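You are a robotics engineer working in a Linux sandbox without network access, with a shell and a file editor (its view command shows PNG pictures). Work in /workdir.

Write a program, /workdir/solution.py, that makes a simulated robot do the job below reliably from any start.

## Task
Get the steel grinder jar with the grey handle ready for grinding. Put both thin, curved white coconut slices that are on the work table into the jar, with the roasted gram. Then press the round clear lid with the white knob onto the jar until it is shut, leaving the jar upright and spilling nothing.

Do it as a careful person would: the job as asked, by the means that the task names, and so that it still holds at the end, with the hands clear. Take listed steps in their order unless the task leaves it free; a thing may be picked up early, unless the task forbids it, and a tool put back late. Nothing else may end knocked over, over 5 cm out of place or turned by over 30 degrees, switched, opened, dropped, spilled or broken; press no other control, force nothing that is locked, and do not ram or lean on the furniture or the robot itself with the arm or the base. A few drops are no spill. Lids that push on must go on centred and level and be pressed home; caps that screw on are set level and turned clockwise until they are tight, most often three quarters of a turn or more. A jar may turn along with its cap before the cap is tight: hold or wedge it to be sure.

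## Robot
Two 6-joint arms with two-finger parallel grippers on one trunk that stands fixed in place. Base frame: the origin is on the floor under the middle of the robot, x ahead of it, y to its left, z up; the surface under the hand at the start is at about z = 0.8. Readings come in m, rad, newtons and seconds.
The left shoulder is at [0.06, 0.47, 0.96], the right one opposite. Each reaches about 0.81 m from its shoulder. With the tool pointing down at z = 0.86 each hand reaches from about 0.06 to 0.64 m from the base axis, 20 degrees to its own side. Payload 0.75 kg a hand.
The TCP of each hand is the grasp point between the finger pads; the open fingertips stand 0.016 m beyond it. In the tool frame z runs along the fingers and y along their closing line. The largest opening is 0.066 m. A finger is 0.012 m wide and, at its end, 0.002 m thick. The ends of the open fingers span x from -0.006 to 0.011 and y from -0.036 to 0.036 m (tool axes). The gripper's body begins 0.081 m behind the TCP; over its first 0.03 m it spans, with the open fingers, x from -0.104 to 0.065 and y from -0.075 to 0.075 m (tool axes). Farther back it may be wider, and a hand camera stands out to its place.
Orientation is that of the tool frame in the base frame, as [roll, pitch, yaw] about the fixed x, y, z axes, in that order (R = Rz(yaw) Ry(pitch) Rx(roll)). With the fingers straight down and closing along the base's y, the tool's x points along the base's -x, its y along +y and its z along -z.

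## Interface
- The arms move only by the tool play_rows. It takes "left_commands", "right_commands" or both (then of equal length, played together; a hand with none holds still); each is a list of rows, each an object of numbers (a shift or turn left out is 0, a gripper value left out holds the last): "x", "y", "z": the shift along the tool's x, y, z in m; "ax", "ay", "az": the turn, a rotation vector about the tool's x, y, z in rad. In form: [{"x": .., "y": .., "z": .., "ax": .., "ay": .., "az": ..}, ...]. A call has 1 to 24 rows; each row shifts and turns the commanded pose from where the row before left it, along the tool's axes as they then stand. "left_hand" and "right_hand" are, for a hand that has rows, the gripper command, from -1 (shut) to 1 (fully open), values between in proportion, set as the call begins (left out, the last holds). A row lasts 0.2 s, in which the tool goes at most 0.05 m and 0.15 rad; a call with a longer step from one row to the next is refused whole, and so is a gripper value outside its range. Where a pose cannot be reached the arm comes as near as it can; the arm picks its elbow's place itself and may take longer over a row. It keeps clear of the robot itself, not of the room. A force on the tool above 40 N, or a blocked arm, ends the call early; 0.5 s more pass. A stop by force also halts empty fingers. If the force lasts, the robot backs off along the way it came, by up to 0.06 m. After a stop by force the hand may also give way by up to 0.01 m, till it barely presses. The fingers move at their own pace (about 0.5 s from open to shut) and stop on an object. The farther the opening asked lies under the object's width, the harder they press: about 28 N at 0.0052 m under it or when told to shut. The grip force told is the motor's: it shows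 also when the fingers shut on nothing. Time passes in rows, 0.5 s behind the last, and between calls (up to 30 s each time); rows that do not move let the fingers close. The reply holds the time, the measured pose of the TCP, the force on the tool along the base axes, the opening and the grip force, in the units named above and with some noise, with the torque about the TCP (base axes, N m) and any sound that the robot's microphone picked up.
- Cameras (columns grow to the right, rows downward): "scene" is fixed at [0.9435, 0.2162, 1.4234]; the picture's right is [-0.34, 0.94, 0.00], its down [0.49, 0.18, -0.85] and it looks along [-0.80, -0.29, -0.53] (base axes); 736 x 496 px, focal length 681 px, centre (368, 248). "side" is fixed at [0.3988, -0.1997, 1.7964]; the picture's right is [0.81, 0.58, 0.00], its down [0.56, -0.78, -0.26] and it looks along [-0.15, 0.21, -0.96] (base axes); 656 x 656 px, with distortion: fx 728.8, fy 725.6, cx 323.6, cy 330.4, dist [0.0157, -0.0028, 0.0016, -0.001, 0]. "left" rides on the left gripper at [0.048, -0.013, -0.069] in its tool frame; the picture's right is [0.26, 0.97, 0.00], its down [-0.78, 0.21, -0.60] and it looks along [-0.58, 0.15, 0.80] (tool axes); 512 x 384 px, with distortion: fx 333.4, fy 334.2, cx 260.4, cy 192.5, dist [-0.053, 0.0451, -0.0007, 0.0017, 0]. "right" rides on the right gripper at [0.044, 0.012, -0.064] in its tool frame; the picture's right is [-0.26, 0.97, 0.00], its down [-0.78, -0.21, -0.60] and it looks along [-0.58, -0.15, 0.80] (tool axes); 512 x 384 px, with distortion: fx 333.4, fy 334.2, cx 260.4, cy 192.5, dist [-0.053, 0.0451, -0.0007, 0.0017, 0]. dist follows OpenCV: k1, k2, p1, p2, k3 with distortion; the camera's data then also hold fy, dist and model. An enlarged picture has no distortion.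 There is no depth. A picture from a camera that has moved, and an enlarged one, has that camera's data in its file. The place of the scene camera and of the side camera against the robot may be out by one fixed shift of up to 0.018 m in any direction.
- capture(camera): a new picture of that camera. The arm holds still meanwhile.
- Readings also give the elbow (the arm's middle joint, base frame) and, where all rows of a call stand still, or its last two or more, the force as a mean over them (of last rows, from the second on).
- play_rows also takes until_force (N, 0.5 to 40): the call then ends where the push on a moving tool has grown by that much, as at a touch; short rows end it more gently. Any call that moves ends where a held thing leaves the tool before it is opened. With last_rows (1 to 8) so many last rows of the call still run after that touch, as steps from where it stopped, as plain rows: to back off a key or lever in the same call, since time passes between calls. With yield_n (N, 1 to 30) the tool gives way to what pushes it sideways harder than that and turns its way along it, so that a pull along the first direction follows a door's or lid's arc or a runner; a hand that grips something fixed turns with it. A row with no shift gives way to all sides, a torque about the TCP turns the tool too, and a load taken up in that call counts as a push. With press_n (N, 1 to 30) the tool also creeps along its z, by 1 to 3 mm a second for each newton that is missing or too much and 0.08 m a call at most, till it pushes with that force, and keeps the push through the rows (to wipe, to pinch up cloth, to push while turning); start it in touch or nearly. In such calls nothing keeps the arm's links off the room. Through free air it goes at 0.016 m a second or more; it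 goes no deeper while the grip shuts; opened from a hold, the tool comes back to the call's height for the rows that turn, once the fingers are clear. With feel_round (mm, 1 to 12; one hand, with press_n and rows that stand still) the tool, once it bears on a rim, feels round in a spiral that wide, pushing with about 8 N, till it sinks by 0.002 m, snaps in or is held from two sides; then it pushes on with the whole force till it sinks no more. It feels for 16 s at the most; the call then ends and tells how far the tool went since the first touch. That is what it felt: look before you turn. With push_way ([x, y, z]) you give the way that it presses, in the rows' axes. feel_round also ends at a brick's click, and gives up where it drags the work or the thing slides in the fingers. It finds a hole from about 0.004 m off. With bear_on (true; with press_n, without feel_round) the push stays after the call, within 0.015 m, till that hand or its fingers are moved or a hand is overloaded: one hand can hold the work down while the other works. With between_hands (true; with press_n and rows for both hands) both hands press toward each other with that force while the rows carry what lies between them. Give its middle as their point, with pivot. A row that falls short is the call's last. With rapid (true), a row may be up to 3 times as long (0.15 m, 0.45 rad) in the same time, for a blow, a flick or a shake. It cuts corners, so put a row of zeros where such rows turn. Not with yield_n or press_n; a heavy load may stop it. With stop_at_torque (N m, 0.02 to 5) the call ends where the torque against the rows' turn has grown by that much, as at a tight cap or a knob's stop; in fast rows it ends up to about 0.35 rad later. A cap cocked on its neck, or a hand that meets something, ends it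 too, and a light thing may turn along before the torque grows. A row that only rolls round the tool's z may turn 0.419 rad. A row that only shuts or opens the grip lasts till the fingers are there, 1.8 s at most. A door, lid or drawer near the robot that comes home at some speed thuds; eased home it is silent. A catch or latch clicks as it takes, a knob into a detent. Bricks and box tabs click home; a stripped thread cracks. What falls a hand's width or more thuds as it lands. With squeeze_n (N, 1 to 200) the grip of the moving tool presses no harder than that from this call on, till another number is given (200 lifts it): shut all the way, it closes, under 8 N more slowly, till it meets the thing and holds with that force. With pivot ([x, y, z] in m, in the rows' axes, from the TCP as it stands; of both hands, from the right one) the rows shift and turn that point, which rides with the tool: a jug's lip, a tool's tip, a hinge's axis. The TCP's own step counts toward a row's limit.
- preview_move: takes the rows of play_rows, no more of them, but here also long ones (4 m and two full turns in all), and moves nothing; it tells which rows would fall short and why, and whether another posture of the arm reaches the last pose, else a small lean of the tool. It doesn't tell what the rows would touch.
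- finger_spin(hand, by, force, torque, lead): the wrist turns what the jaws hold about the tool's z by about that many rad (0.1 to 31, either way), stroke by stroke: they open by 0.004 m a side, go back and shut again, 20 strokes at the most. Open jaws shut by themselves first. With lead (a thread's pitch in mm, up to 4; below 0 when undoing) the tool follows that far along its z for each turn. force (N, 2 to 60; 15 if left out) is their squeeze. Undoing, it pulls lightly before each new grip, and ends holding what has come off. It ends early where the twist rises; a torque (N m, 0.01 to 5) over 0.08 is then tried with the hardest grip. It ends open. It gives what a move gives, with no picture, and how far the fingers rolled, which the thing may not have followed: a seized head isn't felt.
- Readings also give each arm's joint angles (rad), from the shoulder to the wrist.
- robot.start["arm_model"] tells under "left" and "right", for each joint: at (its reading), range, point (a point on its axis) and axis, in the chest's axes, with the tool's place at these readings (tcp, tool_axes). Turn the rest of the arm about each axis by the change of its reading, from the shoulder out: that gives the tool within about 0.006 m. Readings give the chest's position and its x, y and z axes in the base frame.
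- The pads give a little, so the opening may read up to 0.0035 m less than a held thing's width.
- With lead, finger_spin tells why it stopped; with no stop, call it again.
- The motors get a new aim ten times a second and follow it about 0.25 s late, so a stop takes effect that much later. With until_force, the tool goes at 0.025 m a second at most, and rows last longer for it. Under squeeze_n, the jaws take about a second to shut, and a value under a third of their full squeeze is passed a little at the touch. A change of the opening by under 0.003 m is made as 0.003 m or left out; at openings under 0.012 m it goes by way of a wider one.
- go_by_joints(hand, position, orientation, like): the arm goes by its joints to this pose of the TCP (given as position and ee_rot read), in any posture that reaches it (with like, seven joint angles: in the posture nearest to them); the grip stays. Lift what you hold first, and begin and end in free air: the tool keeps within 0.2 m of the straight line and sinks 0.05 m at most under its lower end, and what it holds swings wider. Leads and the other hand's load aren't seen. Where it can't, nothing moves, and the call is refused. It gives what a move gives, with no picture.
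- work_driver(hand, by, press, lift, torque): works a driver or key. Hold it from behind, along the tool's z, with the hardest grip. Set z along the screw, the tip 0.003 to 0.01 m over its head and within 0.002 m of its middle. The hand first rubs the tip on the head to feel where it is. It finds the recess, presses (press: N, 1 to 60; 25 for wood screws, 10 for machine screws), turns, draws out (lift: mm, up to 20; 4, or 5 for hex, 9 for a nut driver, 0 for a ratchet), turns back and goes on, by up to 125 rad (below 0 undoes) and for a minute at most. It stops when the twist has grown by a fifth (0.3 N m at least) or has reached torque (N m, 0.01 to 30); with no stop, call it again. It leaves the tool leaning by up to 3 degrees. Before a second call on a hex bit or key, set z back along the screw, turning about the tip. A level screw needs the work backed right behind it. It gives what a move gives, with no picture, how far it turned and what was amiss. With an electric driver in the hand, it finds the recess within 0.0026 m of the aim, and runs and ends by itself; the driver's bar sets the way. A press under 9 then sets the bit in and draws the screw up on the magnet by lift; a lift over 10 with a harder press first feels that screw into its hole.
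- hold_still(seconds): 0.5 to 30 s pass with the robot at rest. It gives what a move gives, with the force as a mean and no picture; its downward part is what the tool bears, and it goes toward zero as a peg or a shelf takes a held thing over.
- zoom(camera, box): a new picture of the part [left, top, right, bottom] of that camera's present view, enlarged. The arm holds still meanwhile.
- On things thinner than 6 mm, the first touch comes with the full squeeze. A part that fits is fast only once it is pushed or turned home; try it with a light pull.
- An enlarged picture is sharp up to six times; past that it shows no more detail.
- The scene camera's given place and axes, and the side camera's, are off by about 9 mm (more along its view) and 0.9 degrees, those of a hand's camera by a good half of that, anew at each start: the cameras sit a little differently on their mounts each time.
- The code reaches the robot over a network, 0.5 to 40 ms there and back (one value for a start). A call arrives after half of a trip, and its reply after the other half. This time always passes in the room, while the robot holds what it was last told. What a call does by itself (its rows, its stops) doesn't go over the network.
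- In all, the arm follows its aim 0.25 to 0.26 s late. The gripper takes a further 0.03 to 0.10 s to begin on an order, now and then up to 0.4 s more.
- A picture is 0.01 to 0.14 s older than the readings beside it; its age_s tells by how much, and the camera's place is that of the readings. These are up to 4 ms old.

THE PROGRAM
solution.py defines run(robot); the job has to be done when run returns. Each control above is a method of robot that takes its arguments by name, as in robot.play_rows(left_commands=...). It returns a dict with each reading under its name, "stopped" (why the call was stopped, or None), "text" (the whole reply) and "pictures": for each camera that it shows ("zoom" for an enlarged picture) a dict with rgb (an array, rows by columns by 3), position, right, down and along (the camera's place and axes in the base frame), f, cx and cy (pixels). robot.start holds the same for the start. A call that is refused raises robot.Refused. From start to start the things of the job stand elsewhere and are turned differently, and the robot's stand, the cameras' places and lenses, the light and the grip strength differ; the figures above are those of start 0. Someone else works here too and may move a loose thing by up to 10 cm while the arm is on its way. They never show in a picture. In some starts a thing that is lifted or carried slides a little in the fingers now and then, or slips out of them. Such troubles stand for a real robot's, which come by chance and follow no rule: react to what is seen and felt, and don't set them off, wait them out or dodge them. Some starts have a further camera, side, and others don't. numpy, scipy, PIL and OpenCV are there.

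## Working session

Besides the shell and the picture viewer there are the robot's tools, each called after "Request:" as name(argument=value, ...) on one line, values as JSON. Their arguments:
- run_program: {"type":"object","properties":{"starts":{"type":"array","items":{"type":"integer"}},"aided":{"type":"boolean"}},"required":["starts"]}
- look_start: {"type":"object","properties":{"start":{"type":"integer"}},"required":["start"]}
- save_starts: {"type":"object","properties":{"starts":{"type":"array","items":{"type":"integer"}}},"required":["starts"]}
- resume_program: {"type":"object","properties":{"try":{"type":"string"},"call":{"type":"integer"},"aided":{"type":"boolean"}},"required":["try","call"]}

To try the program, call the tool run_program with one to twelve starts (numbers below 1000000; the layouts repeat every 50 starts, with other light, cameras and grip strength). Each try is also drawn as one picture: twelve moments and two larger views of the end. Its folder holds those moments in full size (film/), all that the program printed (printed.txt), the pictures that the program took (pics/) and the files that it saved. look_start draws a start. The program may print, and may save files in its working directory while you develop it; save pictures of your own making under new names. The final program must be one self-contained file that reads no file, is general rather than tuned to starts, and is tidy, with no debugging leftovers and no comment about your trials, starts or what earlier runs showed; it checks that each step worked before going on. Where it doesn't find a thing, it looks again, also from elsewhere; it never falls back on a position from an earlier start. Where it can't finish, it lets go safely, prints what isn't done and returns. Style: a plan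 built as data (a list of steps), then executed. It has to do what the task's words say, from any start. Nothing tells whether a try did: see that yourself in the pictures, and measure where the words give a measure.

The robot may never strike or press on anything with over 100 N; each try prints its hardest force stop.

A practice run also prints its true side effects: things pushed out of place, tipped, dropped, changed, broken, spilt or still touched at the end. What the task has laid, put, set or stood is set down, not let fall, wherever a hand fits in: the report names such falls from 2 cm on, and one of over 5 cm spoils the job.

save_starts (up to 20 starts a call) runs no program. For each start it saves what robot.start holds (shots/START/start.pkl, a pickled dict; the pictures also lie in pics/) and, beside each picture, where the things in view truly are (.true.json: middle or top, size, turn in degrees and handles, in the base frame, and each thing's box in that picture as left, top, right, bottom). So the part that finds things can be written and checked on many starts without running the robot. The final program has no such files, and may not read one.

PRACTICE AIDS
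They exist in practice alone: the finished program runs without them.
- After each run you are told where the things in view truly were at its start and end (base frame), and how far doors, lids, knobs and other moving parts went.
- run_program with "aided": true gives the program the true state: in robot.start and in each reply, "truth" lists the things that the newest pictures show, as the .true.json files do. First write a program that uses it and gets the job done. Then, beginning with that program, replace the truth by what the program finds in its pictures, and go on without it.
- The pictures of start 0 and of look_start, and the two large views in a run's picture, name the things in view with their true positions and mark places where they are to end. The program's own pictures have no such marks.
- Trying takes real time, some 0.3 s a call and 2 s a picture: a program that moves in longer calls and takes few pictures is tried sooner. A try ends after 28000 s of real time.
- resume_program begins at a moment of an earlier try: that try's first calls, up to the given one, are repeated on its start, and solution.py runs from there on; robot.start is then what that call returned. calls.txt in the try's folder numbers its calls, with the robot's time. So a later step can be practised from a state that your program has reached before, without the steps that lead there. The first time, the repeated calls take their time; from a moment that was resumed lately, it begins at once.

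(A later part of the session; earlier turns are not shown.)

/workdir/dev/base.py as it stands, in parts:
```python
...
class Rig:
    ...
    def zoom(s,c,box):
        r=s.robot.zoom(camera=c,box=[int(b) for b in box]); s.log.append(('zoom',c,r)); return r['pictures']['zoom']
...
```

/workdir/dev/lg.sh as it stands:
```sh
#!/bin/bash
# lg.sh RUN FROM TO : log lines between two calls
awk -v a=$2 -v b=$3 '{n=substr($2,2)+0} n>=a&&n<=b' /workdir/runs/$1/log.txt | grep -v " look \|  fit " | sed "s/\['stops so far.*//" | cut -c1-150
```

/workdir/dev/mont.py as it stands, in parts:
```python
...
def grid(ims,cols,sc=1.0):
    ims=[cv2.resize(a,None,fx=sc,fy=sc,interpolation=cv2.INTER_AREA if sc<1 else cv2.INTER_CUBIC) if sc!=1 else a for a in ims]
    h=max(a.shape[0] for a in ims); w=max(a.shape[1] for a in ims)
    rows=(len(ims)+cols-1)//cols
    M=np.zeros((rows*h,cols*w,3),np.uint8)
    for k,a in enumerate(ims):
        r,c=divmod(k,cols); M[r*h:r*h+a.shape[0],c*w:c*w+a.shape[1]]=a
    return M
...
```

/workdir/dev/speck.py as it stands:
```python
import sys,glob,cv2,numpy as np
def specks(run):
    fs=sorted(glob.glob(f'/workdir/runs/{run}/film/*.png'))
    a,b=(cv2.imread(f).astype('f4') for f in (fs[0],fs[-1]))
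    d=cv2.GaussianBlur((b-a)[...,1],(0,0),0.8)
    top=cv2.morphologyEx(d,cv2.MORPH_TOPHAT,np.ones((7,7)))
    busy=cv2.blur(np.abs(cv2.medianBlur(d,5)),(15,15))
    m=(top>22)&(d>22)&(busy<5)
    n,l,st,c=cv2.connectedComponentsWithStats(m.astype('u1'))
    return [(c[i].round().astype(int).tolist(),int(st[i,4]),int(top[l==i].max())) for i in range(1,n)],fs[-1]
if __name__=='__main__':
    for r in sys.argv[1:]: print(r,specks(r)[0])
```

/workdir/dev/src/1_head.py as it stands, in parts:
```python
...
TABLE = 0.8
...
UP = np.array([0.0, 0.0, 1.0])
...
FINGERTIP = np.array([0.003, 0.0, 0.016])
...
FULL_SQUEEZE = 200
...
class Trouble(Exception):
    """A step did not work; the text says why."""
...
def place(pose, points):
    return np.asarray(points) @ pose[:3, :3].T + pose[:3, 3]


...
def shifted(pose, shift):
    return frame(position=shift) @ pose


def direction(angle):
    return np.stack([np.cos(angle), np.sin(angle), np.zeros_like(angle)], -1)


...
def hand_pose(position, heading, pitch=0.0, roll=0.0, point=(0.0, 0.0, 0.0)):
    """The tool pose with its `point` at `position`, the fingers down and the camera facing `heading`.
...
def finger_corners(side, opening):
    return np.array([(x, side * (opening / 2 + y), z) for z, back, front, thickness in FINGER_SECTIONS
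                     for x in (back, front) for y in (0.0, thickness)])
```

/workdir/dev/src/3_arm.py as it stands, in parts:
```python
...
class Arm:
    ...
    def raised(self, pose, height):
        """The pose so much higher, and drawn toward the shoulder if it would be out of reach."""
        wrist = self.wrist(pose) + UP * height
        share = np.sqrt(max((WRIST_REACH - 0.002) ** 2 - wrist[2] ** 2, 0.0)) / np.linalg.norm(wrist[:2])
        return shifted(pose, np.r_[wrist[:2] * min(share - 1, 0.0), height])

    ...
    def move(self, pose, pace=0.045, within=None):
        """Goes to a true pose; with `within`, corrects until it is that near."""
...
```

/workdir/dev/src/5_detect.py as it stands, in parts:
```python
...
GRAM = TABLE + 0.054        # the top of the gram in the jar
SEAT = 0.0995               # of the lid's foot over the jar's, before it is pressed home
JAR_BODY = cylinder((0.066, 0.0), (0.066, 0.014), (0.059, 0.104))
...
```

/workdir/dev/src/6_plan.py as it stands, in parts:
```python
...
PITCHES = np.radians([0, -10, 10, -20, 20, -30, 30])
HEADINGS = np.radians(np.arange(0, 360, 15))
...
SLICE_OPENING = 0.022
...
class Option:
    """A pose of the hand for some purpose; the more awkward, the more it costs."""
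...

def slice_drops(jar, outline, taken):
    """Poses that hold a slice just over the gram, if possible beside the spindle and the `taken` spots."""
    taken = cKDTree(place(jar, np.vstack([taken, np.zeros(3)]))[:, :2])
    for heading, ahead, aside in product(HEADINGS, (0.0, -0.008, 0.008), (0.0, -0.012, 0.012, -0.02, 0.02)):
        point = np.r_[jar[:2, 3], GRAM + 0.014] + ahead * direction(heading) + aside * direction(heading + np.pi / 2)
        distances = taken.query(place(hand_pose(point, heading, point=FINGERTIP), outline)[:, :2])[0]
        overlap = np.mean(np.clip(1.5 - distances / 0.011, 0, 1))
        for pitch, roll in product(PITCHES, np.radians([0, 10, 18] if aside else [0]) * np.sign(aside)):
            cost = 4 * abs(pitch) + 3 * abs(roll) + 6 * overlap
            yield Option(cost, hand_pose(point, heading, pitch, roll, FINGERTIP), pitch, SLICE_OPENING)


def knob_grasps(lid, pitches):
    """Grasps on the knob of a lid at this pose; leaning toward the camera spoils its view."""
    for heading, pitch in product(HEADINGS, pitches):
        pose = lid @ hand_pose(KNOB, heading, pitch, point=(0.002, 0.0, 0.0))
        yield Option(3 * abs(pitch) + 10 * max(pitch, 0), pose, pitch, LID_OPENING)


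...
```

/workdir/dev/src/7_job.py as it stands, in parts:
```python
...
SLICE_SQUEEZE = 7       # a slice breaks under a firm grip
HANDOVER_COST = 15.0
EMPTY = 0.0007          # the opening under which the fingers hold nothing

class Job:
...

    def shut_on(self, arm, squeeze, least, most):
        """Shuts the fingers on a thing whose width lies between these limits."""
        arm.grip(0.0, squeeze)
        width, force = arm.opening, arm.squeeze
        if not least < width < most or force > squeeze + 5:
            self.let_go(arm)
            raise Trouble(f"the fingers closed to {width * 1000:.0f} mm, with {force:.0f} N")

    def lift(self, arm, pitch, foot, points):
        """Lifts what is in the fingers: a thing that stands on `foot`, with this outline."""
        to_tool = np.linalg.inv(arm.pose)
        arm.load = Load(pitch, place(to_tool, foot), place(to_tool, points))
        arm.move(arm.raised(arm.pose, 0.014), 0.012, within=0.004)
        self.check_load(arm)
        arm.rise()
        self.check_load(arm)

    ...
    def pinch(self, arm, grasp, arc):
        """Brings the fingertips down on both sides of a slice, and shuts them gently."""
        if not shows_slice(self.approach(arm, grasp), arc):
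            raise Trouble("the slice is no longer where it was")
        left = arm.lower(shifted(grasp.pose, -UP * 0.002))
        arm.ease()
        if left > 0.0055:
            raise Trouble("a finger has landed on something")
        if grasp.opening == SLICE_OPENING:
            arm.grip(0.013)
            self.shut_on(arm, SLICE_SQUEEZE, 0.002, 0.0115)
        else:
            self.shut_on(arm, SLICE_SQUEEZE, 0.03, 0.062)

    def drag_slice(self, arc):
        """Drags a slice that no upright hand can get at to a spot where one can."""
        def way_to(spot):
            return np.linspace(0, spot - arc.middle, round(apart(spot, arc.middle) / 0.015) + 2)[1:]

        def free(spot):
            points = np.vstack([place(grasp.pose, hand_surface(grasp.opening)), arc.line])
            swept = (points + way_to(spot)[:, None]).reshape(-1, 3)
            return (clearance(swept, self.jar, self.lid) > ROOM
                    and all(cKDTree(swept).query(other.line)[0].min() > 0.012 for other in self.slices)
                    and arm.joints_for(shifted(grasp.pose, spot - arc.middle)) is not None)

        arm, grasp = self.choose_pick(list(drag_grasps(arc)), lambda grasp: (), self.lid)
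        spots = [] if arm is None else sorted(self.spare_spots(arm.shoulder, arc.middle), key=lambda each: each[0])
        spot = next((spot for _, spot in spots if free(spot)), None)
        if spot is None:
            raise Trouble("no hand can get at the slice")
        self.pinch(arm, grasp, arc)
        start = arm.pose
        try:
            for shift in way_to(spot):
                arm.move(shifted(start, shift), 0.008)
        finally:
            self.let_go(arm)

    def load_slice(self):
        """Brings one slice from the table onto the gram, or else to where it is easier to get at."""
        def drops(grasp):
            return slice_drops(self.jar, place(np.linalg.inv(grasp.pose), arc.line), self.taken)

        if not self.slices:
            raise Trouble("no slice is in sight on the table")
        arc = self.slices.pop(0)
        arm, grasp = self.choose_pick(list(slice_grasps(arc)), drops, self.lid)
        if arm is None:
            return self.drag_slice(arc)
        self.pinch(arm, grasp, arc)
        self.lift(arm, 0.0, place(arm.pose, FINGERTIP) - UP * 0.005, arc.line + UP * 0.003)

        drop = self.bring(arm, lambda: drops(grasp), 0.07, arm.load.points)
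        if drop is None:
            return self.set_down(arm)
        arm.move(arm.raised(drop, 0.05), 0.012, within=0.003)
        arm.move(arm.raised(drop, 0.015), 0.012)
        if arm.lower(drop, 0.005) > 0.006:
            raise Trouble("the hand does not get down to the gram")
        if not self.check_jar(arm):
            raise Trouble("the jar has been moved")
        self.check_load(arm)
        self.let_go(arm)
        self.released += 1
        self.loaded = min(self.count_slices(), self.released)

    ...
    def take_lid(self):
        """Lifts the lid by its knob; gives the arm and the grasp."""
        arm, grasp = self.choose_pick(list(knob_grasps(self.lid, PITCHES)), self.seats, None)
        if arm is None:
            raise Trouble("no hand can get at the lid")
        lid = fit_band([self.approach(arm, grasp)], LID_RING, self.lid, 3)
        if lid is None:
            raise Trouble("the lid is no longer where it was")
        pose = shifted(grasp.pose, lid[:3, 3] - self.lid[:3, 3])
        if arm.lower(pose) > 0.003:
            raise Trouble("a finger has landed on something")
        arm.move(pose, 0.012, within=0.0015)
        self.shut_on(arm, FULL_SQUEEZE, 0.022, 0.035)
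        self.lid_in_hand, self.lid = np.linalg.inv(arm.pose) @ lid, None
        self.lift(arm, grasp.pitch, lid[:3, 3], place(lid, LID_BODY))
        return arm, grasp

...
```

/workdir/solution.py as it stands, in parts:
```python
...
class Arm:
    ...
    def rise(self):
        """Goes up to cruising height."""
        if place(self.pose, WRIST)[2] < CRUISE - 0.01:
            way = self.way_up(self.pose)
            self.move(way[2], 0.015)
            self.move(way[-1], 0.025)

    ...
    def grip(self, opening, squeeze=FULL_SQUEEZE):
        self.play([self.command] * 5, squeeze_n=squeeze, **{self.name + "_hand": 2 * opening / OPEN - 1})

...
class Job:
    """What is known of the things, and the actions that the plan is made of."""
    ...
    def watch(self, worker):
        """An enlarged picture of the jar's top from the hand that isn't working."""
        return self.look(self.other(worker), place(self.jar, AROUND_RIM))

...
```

View /workdir/dev/a.png

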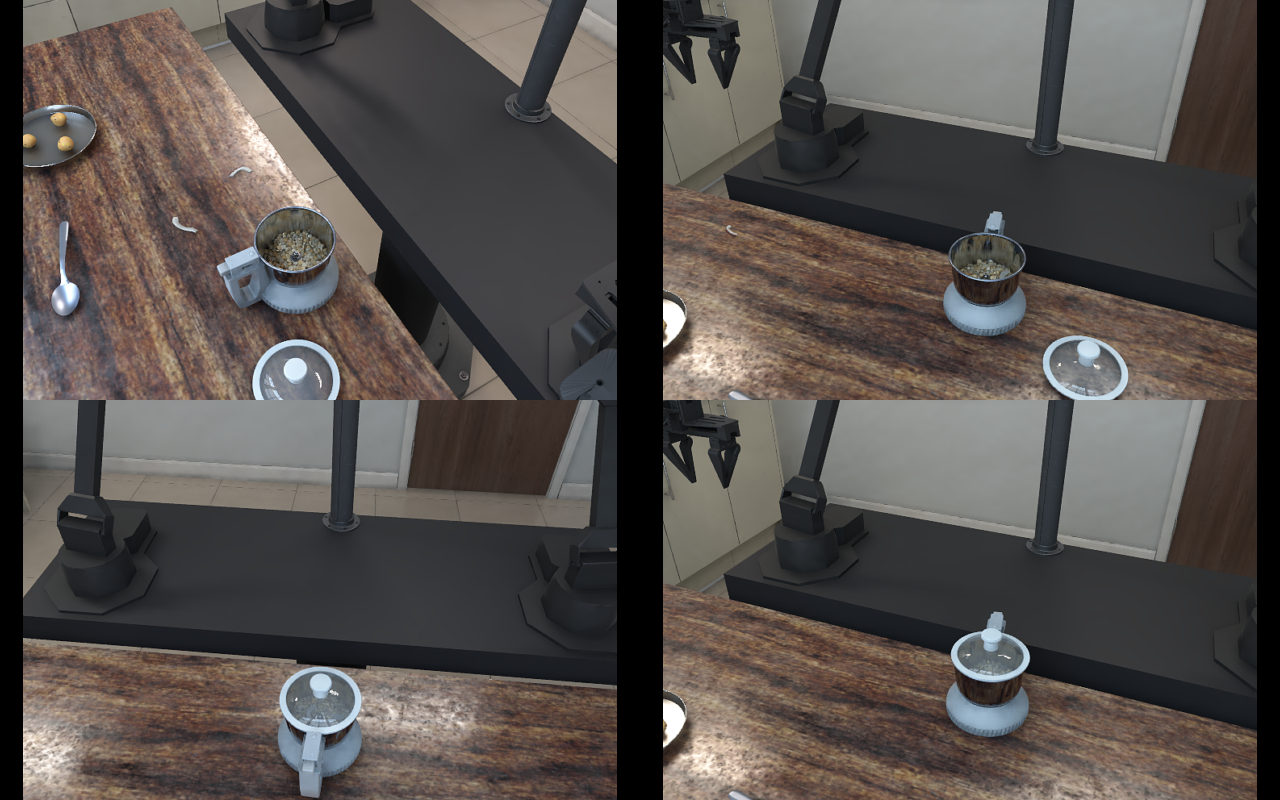

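```bash
cd /workdir && sed -n 138,150p runs/029_start1/calls.txt | cut -c1-120; cp runs/029_start1/solution.py /tmp/sol029.py; cat > /tmp/e10.py <<'E'

_REPLAY=('029_start1',144)
class _End(Exception): pass
_lg=Job.let_go
def _shot(job,name):
    for cam,box in (('scene',[330,230,700,480]),):
        p=job.robot.zoom(camera=cam,box=box)['pictures']['zoom']; cv2.imwrite('my_%s.png'%name,p['rgb'][...,::-1])
_cj=Job.check_jar
def _cj2(job,arm):
    if _ST['n']<144: return _cj(job,arm)
    _shot(job,'0'); job.watch(arm)
    arm.grip(arm.opening+0.012); _shot(job,'1'); job.watch(arm)
    arm.load=None; arm.rise(); _shot(job,'2'); job.watch(arm)
    raise _End()
Job.check_jar=_cj2
_r0=_run
def _run(robot):
    try: _r0(robot)
    except _End: pass
E
cat /tmp/sol029.py /tmp/e10.py > solution.py
```

```text
138 314.1 s zoom
139 315.4 s play_rows
140 317.2 s play_rows
141 318.1 s play_rows
142 319.0 s play_rows
143 319.9 s play_rows
144 320.9 s play_rows
145 320.9 s capture
146 321.0 s zoom
147 323.3 s play_rows
148 325.4 s play_rows
149 327.3 s play_rows
150 330.3 s play_rows
```

Request:
resume_program(try="029_start1", call=144, aided=true)

```text
start 1: the program ran to its end; ended at 342 s after 9 calls; force stops 0; side effects: none; picture: runs/030_start1/film.png
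truly, at the start (base frame, m): coconut slice middle [0.4, -0.024, 0.803], turned 178.0 degrees; grinder jar middle [0.386, 0.095, 0.856], turned -170.0 degrees; coconut slice middle [0.29, -0.095, 0.803], turned -27.0 degrees; lid latch middle [0.458, 0.106, 0.904], slid to 0.0 (shut 0.0, open 0.009); jar spindle middle [0.363, 0.091, 0.831], turned to -0.0 degrees (shut 0.0, open 360.0); grinder jar lid middle [0.39, 0.25, 0.823], turned -90.0 degrees; tablespoon middle [0.621, -0.095, 0.809], turned -101.0 degrees
truly, at the end (base frame, m): coconut slice middle [0.4, -0.121, 0.803], turned -179.0 degrees; grinder jar middle [0.386, 0.095, 0.856], turned -171.0 degrees; coconut slice middle [0.356, 0.093, 0.86], turned -114.0 degrees; lid latch middle [0.458, 0.106, 0.904], slid to 0.0 (shut 0.0, open 0.009); jar spindle middle [0.363, 0.091, 0.831], turned to -0.0 degrees (shut 0.0, open 360.0); grinder jar lid middle [0.39, 0.25, 0.823], turned -90.0 degrees; tablespoon middle [0.621, -0.095, 0.809], turned -101.0 degrees
truly, parts that move: lid latch slides from 0 (shut) to 9 (open) mm: 0 at the start, 0 to 0 on the way, 0 at the end; jar spindle turns from 0 (shut) to 360 (open) degrees: -0 at the start, -0 to -0 on the way, -0 at the end; kitchen scale tare button slides from 0 (shut) to 2 (open) mm: -0 at the start, -0 to -0 on the way, -0 at the end
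```

```bash
cd /workdir; ls runs/030_start1 runs/030_start1/pics; tail -22 runs/030_start1/log.txt | cut -c1-130; python3 - <<'E'
import sys,glob,cv2,numpy as np
sys.path.insert(0,'dev'); from mont import grid
ims=[cv2.resize(cv2.imread(f),(512,346)) for f in sorted(glob.glob('runs/030_start1/my_*.png'))]
z=sorted(glob.glob('runs/030_start1/pics/*zoom*.png'))
ims+=[cv2.resize(cv2.imread(f),(512,400)) for f in z[1::2]]
cv2.imwrite('dev/a.png',grid(ims,3))
E
```

```text
runs/030_start1:
calls.txt
film
film.png
log.txt
my_0.png
my_1.png
my_2.png
pics
printed.txt
replies.pkl
solution.py
views.pkl

runs/030_start1/pics:
180_zoom.json
180_zoom.png
182_zoom.json
182_zoom.png
184_zoom.json
184_zoom.png
185_zoom.json
185_zoom.png
188_zoom.json
188_zoom.png
189_zoom.json
189_zoom.png
 317.2 #140       truth coconut slice0.043 [0.359 0.096 0.889] 22 -106.0
 318.1 #141      r [364.3  85.4 895.7] F [2.3 4.5 5.6] w 0.0092 g 7.1  
 318.1 #141       truth coconut slice0.043 [0.358 0.096 0.884] 22 -106.0
 319.0 #142      r [364.2  85.5 890.2] F [2.6 4.7 5.7] w 0.0092 g 6.7  
 319.0 #142       truth coconut slice0.043 [0.358 0.096 0.879] 22 -105.0
 319.9 #143      r [364.3  85.4 886.2] F [2.1 4.  5.9] w 0.0092 g 6.8  
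 319.9 #143       truth coconut slice0.043 [0.358 0.096 0.875] 22 -106.0
 320.9 #144      r [365.2  83.8 882.2] F [-13.4 -25.5  -1.3] w 0.0092 g 7.0  
 320.9 #144       truth coconut slice0.043 [0.359 0.094 0.871] 21 -106.0
 320.9 #144 lowered [ 0.1 -1.4 -1.8 -8.1  0.5 -4.6]
 320.9 #145       truth coconut slice0.043 [0.359 0.094 0.87 ] 21 -106.0
 320.9 #146 look 34 left zoom 3.1 matched 147 touch [ 0.3 -0.1 -0.2 -0.8 -0.5  0. ]
 337.4 #147      r [365.2  84.4 881.5] F [-4.5 -7.3 -2.1] w 0.0212 g 0.0  
 337.4 #147       truth coconut slice0.043 [0.358 0.092 0.861] 99 -111.0
 337.4 #149 look 35 left zoom 3.1 matched 147 touch [ 0.3 -0.1 -0.2 -0.8 -0.5  0. ]
 339.6 #150      r [363.9  81.2 915.4] F [-0.8 -1.1 -7.7] w 0.0212 g 0.0  
 339.6 #150       truth coconut slice0.043 [0.357 0.092 0.861] 103 -112.0
 341.6 #151      r [ 349.8   58.1 1002.9] F [-0.3  0.4 -8. ] w 0.0212 g 0.0  
 341.6 #151       truth coconut slice0.043 [0.356 0.093 0.86 ] 120 -114.0
 341.6 #153       truth coconut slice0.043 [0.356 0.093 0.86 ] 121 -114.0
 341.6 #153 look 36 left zoom 3.1 matched 147 touch [ 0.3 -0.1 -0.2 -0.8 -0.5  0. ]
 341.6 #153 real time 51.12241506576538 18:26:18
```

View /workdir/dev/a.png

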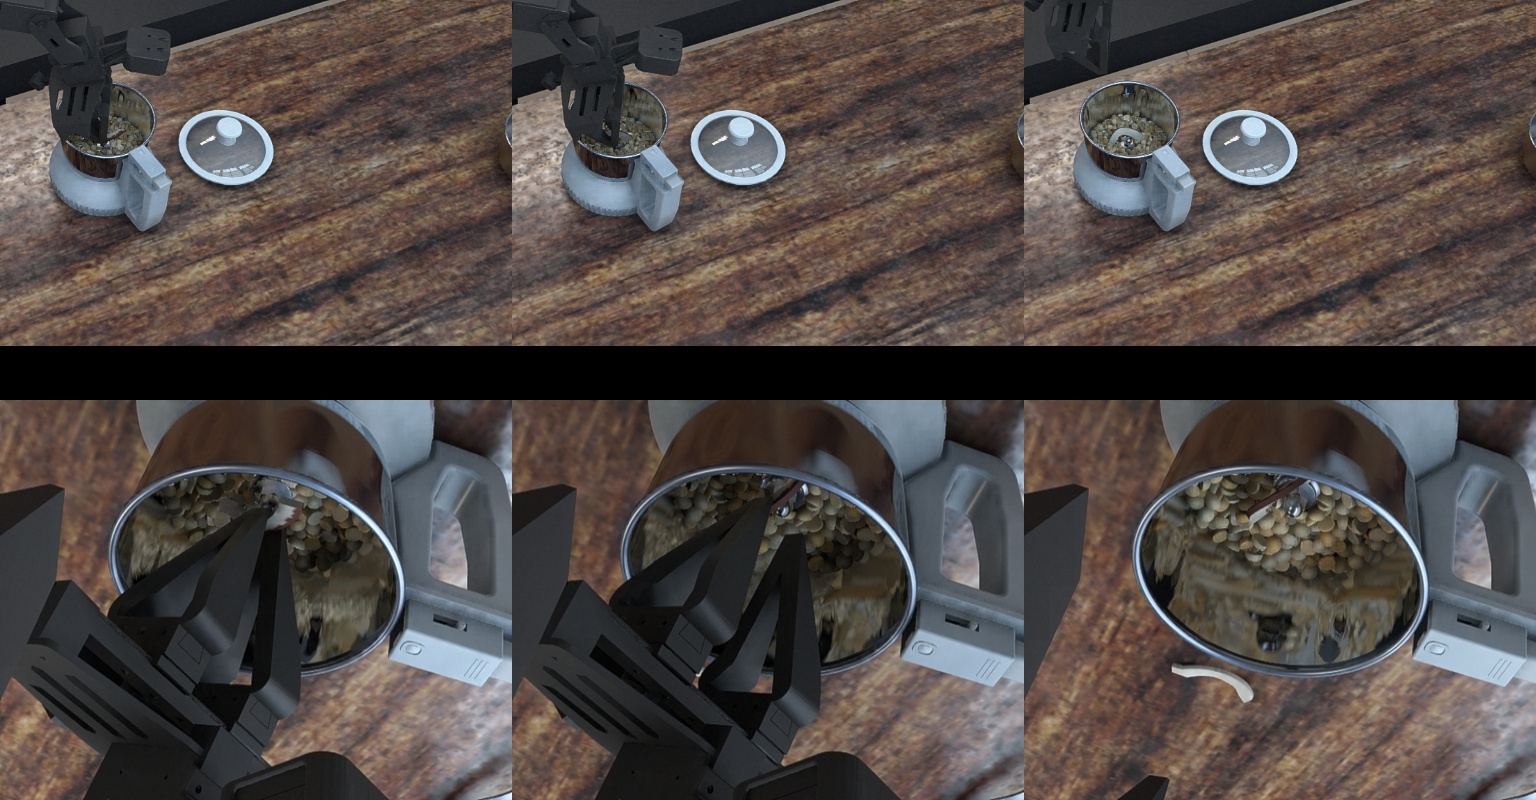

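```bash
cd /workdir && cat > dev/sub.py <<'E'
def sub(f,a,b):
    f='/workdir/dev/src/'+f if '/' not in f else f
    s=open(f).read(); assert s.count(a)==1,(f,a[:70],s.count(a)); open(f,'w').write(s.replace(a,b))
def between(f,a,b,new):
    f='/workdir/dev/src/'+f if '/' not in f else f
    s=open(f).read(); i=s.index(a); j=s.index(b,i); open(f,'w').write(s[:i]+new+s[j:])
E
python3 - <<'E'
import sys; sys.path.insert(0,'dev'); from sub import *
between('7_job.py','    def shut_on(','    def lift(','''    def shut_on(self, arm, grasp, squeeze, widths):
        """Shuts the fingers on a thing of a width between `widths`; anew where a light squeeze comes out wrong."""
        for _ in range(5):
            arm.grip(0.0, squeeze)
            width, force = arm.opening, arm.squeeze
            if widths[0] < width < widths[1] and (squeeze == FULL_SQUEEZE or 0.75 < force / squeeze < 1.7):
                return
            arm.grip(grasp.opening)
            if width < widths[0]:
                break
        raise Trouble(f"the fingers closed to {width * 1000:.0f} mm, with {force:.0f} N")

''')
between('7_job.py','        if grasp.opening == SLICE_OPENING:','    def drag_slice','''        self.shut_on(arm, grasp, SLICE_SQUEEZE, (0.002, 0.0115) if grasp.opening == SLICE_OPENING else (0.03, 0.062))

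''')
sub('7_job.py','self.shut_on(arm, FULL_SQUEEZE, 0.022, 0.035)','self.shut_on(arm, grasp, FULL_SQUEEZE, (0.022, 0.035))')
between('6_plan.py','def slice_drops(','def knob_grasps','''def slice_drops(jar, outline, taken):
    """Poses that hold a slice just over the gram, if possible beside the spindle and the `taken` spots."""
    taken = cKDTree(place(jar, np.vstack([taken, np.zeros(3)]))[:, :2])
    lowest = np.vstack([outline] + [finger_corners(side, SLICE_OPENING)[:4] for side in (-1, 1)])
    for heading, ahead, aside in product(HEADINGS, (0.0, -0.008, 0.008), (0.0, -0.012, 0.012, -0.02, 0.02)):
        point = jar[:3, 3] + ahead * direction(heading) + aside * direction(heading + np.pi / 2)
        distances = taken.query(place(hand_pose(point, heading, point=FINGERTIP), outline)[:, :2])[0]
        overlap = np.mean(np.clip(1.5 - distances / 0.011, 0, 1))
        for pitch, roll in product(PITCHES, np.radians([0, 10, 18] if aside else [0]) * np.sign(aside)):
            pose = hand_pose(point, heading, pitch, roll, FINGERTIP)
            height = max(GRAM + 0.007 - place(pose, lowest)[:, 2].min(), SPINDLE - TABLE + 0.006 - abs(aside) / 4)
            cost = 4 * abs(pitch) + 3 * abs(roll) + 6 * overlap
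            yield Option(cost, shifted(pose, UP * height), pitch, SLICE_OPENING)


''')
sub('5_detect.py','SEAT = 0.0995 ','SPINDLE = TABLE + 0.063     # the top of the spindle in its middle\nSEAT = 0.0995 ')
sub('7_job.py','''        arm.move(arm.raised(drop, 0.05), 0.012, within=0.003)
        arm.move(arm.raised(drop, 0.015), 0.012)
        if arm.lower''','''        arm.move(arm.raised(drop, 0.05), 0.012, within=0.003)
        arm.move(arm.raised(drop, 0.02), 0.012)
        if arm.opening < ON_ITS_FACES:
            drop = shifted(drop, UP * 0.005)
        if arm.lower''')
sub('7_job.py','EMPTY = 0.0007 ','ON_ITS_FACES = 0.0045   # the opening under which a slice has rolled in the fingers and may hang lower\nEMPTY = 0.0007 ')
E
cat > dev/sm.sh <<'E'
#!/bin/bash
for r in "$@"; do echo == $r; grep "shut on\|!!\|pick\|dragged\|set down\|seated\|pressed\|WRONG\|survey\|bring\|jar False" /workdir/runs/$r/log.txt | sed "s/array//g" | cut -c1-190; python3 /workdir/dev/speck.py $r | sed 's/([^)]*, [2-5][0-9]),\? \?//g'; done
E
chmod +x dev/sm.sh; dev/build.sh dbg; timeout 100 python3 /tmp/t2.py | head -8
```

```text
0 ['r c0.0 -> p0 r10 c1.5', 'r c0.0 -> p0 r10 c1.3', 'r c0.2 -> p0 r10 c0.9', 'r c0.2 -> p0 r-10 c1.5'] lid l 0 0.0 4s
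1 ['DRAG r p10 o66 c2.2', 'DRAG r p10 o66 c2.2', 'r c0.1 -> p20 r18 c5.7', 'r c0.1 -> p20 r-18 c5.9'] lid l 0 0.0 2s
2 ['r c0.1 -> p0 r10 c1.5', 'r c0.1 -> p0 r10 c1.3', 'r c5.5 -> p0 r10 c1.3', 'r c4.4 -> p10 r10 c1.6'] lid l -10 0.8 4s
3 ['r c0.5 -> p0 r10 c1.4', 'r c1.0 -> p0 r10 c1.6', 'r c0.2 -> p0 r-10 c1.5', 'r c0.2 -> p0 r10 c1.0'] lid l 0 0.0 4s
4 ['DRAG r p-29 o22 c4.9', 'DRAG r p-20 o22 c3.9', 'r c0.9 -> p0 r10 c0.9', 'r c1.5 -> p0 r10 c0.9'] lid l 0 0.0 2s
5 ['r c0.4 -> p30 r0 c6.1', 'r c0.8 -> p20 r18 c5.2', 'r c0.2 -> p20 r18 c5.9', 'r c0.2 -> p20 r-18 c6.1'] lid l 0 0.0 3s
6 ['r c0.2 -> p10 r18 c2.4', 'r c0.2 -> p10 r10 c2.4', 'r c0.1 -> p10 r-10 c2.5', 'r c0.1 -> p10 r10 c2.2'] lid l 0 0.0 3s
7 missingTraceback (most recent call last):
  File "/tmp/t2.py", line 28, in <module>
    print(i,out,'lid',arm.name[0],round(np.degrees(gr.pitch)),None if s is None else round(s.cost,1),'%.0fs'%(time.time()-t0),flush=True)
    ~~~~~^^^^^^^^^^^^^^^^^^^^^^^^^^^^^^^^^^^^^^^^^^^^^^^^^^^^^^^^^^^^^^^^^^^^^^^^^^^^^^^^^^^^^^^^^^^^^^^^^^^^^^^^^^^^^^^^^^^^^^^^^^^^^^^^
BrokenPipeError: [Errno 32] Broken pipe
Exception ignored on flushing sys.stdout:
BrokenPipeError: [Errno 32] Broken pipe
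```

Request:
run_program(starts=[5,4,7], aided=true)

```text
start 5: the program ran to its end; ended at 1128 s after 444 calls; force stops 0; side effects: coconut was dropped, not set down; coconut slice was let fall 16 cm into its place; picture: runs/031_start5/film.png
truly, at the start (base frame, m): coconut slice middle [0.478, -0.08, 0.803], turned 108.0 degrees; grinder jar middle [0.383, 0.1, 0.856], turned 180.0 degrees; coconut slice middle [0.42, -0.163, 0.803], turned -75.0 degrees; lid latch middle [0.456, 0.1, 0.904], slid to 0.0 (shut 0.0, open 0.009); jar spindle middle [0.36, 0.1, 0.831], turned to -0.0 degrees (shut 0.0, open 360.0); grinder jar lid middle [0.44, 0.25, 0.823], turned -90.0 degrees
truly, at the end (base frame, m): coconut slice middle [0.49, -0.088, 0.803], turned -175.0 degrees; grinder jar middle [0.383, 0.1, 0.856], turned 180.0 degrees; coconut slice middle [0.503, -0.099, 0.801], turned 179.0 degrees; grinder jar lid middle [0.44, 0.25, 0.823], turned -90.0 degrees; dough ball middle [0.599, -0.436, 0.816]
truly, parts that move: lid latch slides from 0 (shut) to 9 (open) mm: 0 at the start, 0 to 0 on the way, 0 at the end; jar spindle turns from 0 (shut) to 360 (open) degrees: -0 at the start, -0 to -0 on the way, -0 at the end; pulse button slides from 0 (shut) to 4 (open) mm: -0 at the start, -0 to -0 on the way, -0 at the end
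put the first slice into the jar: the right arm was stopped in row 13 (right hand): the held thing left the tool; the commanded pose is now the measured one
put the first slice into the jar: the right arm was stopped in row 13 (right hand): the held thing left the tool; the commanded pose is now the measured one
put the first slice into the jar: no slice is in sight on the table
put the first slice into the jar: no slice is in sight on the table
put the first slice into the jar: no slice is in sight on the table
put the first slice into the jar: no slice is in sight on the table
put the first slice into the jar: no slice is in sight on the table
put the first slice into the jar: the fingers closed to 0 mm, with 19 N
Not done: put the first slice into the jar; put the second slice into the jar; press the lid shut; take the hands clear.

start 4: the program ran to its end; ended at 648 s after 337 calls; force stops 0; side effects: none; picture: runs/031_start4/film.png
truly, at the start (base frame, m): coconut slice middle [0.469, -0.041, 0.803], turned -49.0 degrees; grinder jar middle [0.291, 0.013, 0.856], turned 177.0 degrees; coconut slice middle [0.25, -0.143, 0.803], turned -125.0 degrees; lid latch middle [0.364, 0.009, 0.904], slid to 0.0 (shut 0.0, open 0.009); jar spindle middle [0.268, 0.014, 0.831], turned to -0.0 degrees (shut 0.0, open 360.0); grinder jar lid middle [0.39, 0.2, 0.823], turned -90.0 degrees
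truly, at the end (base frame, m): coconut slice middle [0.287, 0.015, 0.859], turned -108.0 degrees; grinder jar middle [0.291, 0.008, 0.856], turned 179.0 degrees; coconut slice middle [0.252, 0.03, 0.859], turned -132.0 degrees; dough ball middle [0.549, -0.486, 0.816]; dough ball middle [0.555, -0.41, 0.816]; small steel plate middle [0.575, -0.45, 0.809], turned -90.0 degrees; dough ball middle [0.614, -0.451, 0.817]
truly, parts that move: lid latch slides from 0 (shut) to 9 (open) mm: 0 at the start, 0 to 0 on the way, 0 at the end; jar spindle turns from 0 (shut) to 360 (open) degrees: -0 at the start, -0 to 4.1 on the way, 1.2 at the end
put the second slice into the jar: the right arm was stopped in row 5 (right hand): the held thing left the tool; the commanded pose is now the measured one
put the second slice into the jar: the right arm was stopped in row 5 (right hand): the held thing left the tool; the commanded pose is now the measured one
Done: both slices are in the jar and its lid is shut.

start 7: the program ran to its end; ended at 742 s after 416 calls; force stops 0; side effects: none; picture: runs/031_start7/film.png
truly, at the start (base frame, m): coconut slice middle [0.358, -0.285, 0.803], turned 119.0 degrees; grinder jar middle [0.356, -0.056, 0.856], turned -61.0 degrees; coconut slice middle [0.253, -0.26, 0.803], turned -8.0 degrees; lid latch middle [0.32, 0.008, 0.904], slid to 0.0 (shut 0.0, open 0.009); jar spindle middle [0.367, -0.076, 0.831], turned to -0.0 degrees (shut 0.0, open 360.0); steel bowl middle [0.565, 0.5, 0.828], turned -90.0 degrees; kitchen scale tare button middle [0.517, 0.656, 0.819], slid to -0.0 (shut 0.0, open 0.002)
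truly, at the end (base frame, m): coconut slice middle [0.36, -0.102, 0.858], turned 166.0 degrees; grinder jar middle [0.355, -0.054, 0.856], turned -61.0 degrees; coconut slice middle [0.351, -0.064, 0.86], turned -121.0 degrees; dough ball middle [0.549, -0.536, 0.816]; dough ball middle [0.555, -0.46, 0.816]; small steel plate middle [0.575, -0.5, 0.809], turned -90.0 degrees; dough ball middle [0.614, -0.501, 0.817]
truly, parts that move: lid latch slides from 0 (shut) to 9 (open) mm: 0 at the start, 0 to 0 on the way, 0 at the end; jar spindle turns from 0 (shut) to 360 (open) degrees: -0 at the start, -0 to 0.1 on the way, 0.1 at the end; kitchen scale tare button slides from 0 (shut) to 2 (open) mm: -0 at the start, -0 to -0 on the way, -0 at the end
put the second slice into the jar: the fingers closed to 9 mm, with 14 N
put the second slice into the jar: the fingers closed to 9 mm, with 16 N
Done: both slices are in the jar and its lid is shut.
```

```bash
cd /workdir; dev/sm.sh 031_start5 031_start4 031_start7
```

```text
== 031_start5
 103.7 #39 pick 0.4s open 0.022 right [ 428.  -159.8  816. ] pitch 0 roll 0 twist 0.8 cost 0.1
 139.7 #59 shut on 0.0085 8.1
 150.8 #64 !! bring the right arm was stopped in row 13 (right hand): the held thing left the tool; the commanded pose is now the measured one
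 265.0 #105 survey 7.2s jar [361.  100.4] 0 lid [439.4 248.6 800. ] [([411.5, -28.9], [18.8, 48.1, 9.2], 0.75), ([483.0, -76.7], [39.6, 55.2, 8.9], 0.6)]
 265.0 #105 pick 0.4s open 0.022 right [418.4 -32.8 816. ] pitch 0 roll 0 twist -1.3 cost 1.3
 306.4 #129 shut on 0.009 8.0
 317.5 #134 !! bring the right arm was stopped in row 13 (right hand): the held thing left the tool; the commanded pose is now the measured one
 447.5 #184 survey 7.3s jar [360.6 100.2] 2 lid [439.4 248.6 800. ] []
 573.7 #231 survey 7.6s jar [360.6 100.1] 0 lid [439.4 248.7 800. ] []
 699.7 #278 survey 7.4s jar [360.8 100.3] 2 lid [439.3 248.7 800. ] []
 825.3 #324 survey 8.2s jar [360.4 100.2] 2 lid [439.4 248.6 800. ] []
 953.0 #372 survey 8.5s jar [360.6 100.4] 0 lid [439.4 248.6 800. ] []
1079.4 #419 survey 8.2s jar [360.7 100.1] 2 lid [439.3 248.7 800. ] [([478.8, -80.0], [54.4, 44.0, 5.7], 0.61)]
1079.4 #419 pick 0.4s open 0.022 right [481.7 -79.3 816. ] pitch 0 roll 0 twist -0.5 cost 0.8
1113.0 #440 !! shut_on the fingers closed to 0 mm, with 19 N
031_start5 [([208, 0], 12, 74), ([320, 386], 8, 66)]
== 031_start4
 104.6 #40 pick 0.5s open 0.022 right [ 250.9 -146.6  816. ] pitch 0 roll 0 twist -0.4 cost 0.1
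 139.3 #59 shut on 0.0085 10.8
 150.8 #67 bring 0.7s (([-8.9,  5.5, 81.8]), 'pitch', 0, 'roll', 10, 'twist -0.6')
 172.0 #85 jar False [266.4   9.5]
 175.4 #90 pick none
 175.4 #90 pick 0.1s open 0.022 right [460.2 -44.9 815.7] pitch -20 roll 0 twist -1.6 cost 4.0
 197.7 #106 shut on 0.0053 8.8
 206.4 #110 !! drag_slice the right arm was stopped in row 5 (right hand): the held thing left the tool; the commanded pose is now the measured one
 333.1 #157 survey 7.7s jar [265.9   9.7] 0 lid [384.  199.8 800. ] [([461.7, -36.8], [35.0, 53.4, 8.5], 0.63)]
 333.1 #157 pick none
 333.1 #157 pick 0.1s open 0.022 right [461.6 -36.7 817.8] pitch 20 roll 0 twist 1.4 cost 4.2
 362.4 #177 shut on 0.0056 6.1
 379.2 #186 !! drag_slice the right arm was stopped in row 5 (right hand): the held thing left the tool; the commanded pose is now the measured one
 506.2 #234 survey 7.7s jar [265.8   9.7] 0 lid [384.  199.8 800. ] [([425.7, -93.1], [45.3, 51.9, 8.6], 0.71)]
 506.2 #234 pick 0.4s open 0.022 right [427.3 -95.6 816. ] pitch 0 roll 0 twist -1.8 cost 0.4
 538.9 #255 shut on 0.0057 8.4
 552.6 #263 bring 0.7s (([ 9.2,  5. , 81.8]), 'pitch', 0, 'roll', 10, 'twist -2.8')
 573.1 #281 pick 0.0s open 0.055 left [383.  198.1 845. ] pitch 0 roll 0 twist -1.4 cost 0.0
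 600.0 #299 shut on 0.028 25.3
 611.6 #307 bring 0.3s (([ -1.7,  -1. , 144.5]), 'pitch', 0, 'roll', 0, 'twist -1.5')
 624.3 #325 seated True
 626.6 #327 pressed True [  7.7 -18.2   2.9]
031_start4 [([365, 328], 19, 96)]
== 031_start7
 102.4 #37 pick 0.5s open 0.022 right [ 361.  -280.1  816. ] pitch 0 roll 0 twist 1.7 cost 0.3
 143.7 #60 shut on 0.0067 11.5
 155.9 #67 bring 0.9s (([ -0.3, -10.5,  81.8]), 'pitch', 0, 'roll', 10, 'twist 1.7')
 175.3 #84 pick 0.5s open 0.022 right [ 255.4 -251.4  816. ] pitch 0 roll 0 twist 1.9 cost 0.0
 215.9 #111 !! shut_on the fingers closed to 9 mm, with 14 N
 346.4 #159 survey 7.4s jar [366.9 -76.2] 118 lid [389.7 148.2 800. ] [([259.1, -251.9], [18.3, 48.1, 6.9], 0.66)]
 346.4 #159 pick 0.4s open 0.022 right [ 256.5 -250.5  816. ] pitch 0 roll 0 twist 1.8 cost 0.1
 388.3 #185 !! shut_on the fingers closed to 9 mm, with 16 N
 518.1 #233 survey 7.3s jar [366.8 -76.2] 118 lid [389.7 148.2 800. ] [([259.3, -250.9], [18.4, 48.6, 6.9], 0.65)]
 518.1 #233 pick 0.5s open 0.022 right [ 256.6 -249.5  816. ] pitch 0 roll 0 twist 1.8 cost 0.1
 540.6 #251 shut on 0.0088 11.6
 554.7 #259 bring 0.7s (([-10.1,   3. ,  81.8]), 'pitch', 0, 'roll', 10, 'twist -0.1')
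 575.9 #276 pick 0.1s open 0.055 left [388.2 147.3 844. ] pitch -30 roll 0 twist -1.6 cost 1.8
 606.7 #295 shut on 0.0279 32.8
 620.2 #303 bring 0.4s (([ -1.2,   1.2, 143.5]), 'pitch', -30, 'roll', 0, 'twist -2.8')
 686.5 #374 seated False
 691.8 #380 bring 0.4s (([ -1.2,   1.2, 143.5]), 'pitch', -30, 'roll', 0, 'twist -2.8')
 702.5 #395 seated True
 708.6 #401 pressed True [ 1.4 -4.7 -2.2]
031_start7 []
```

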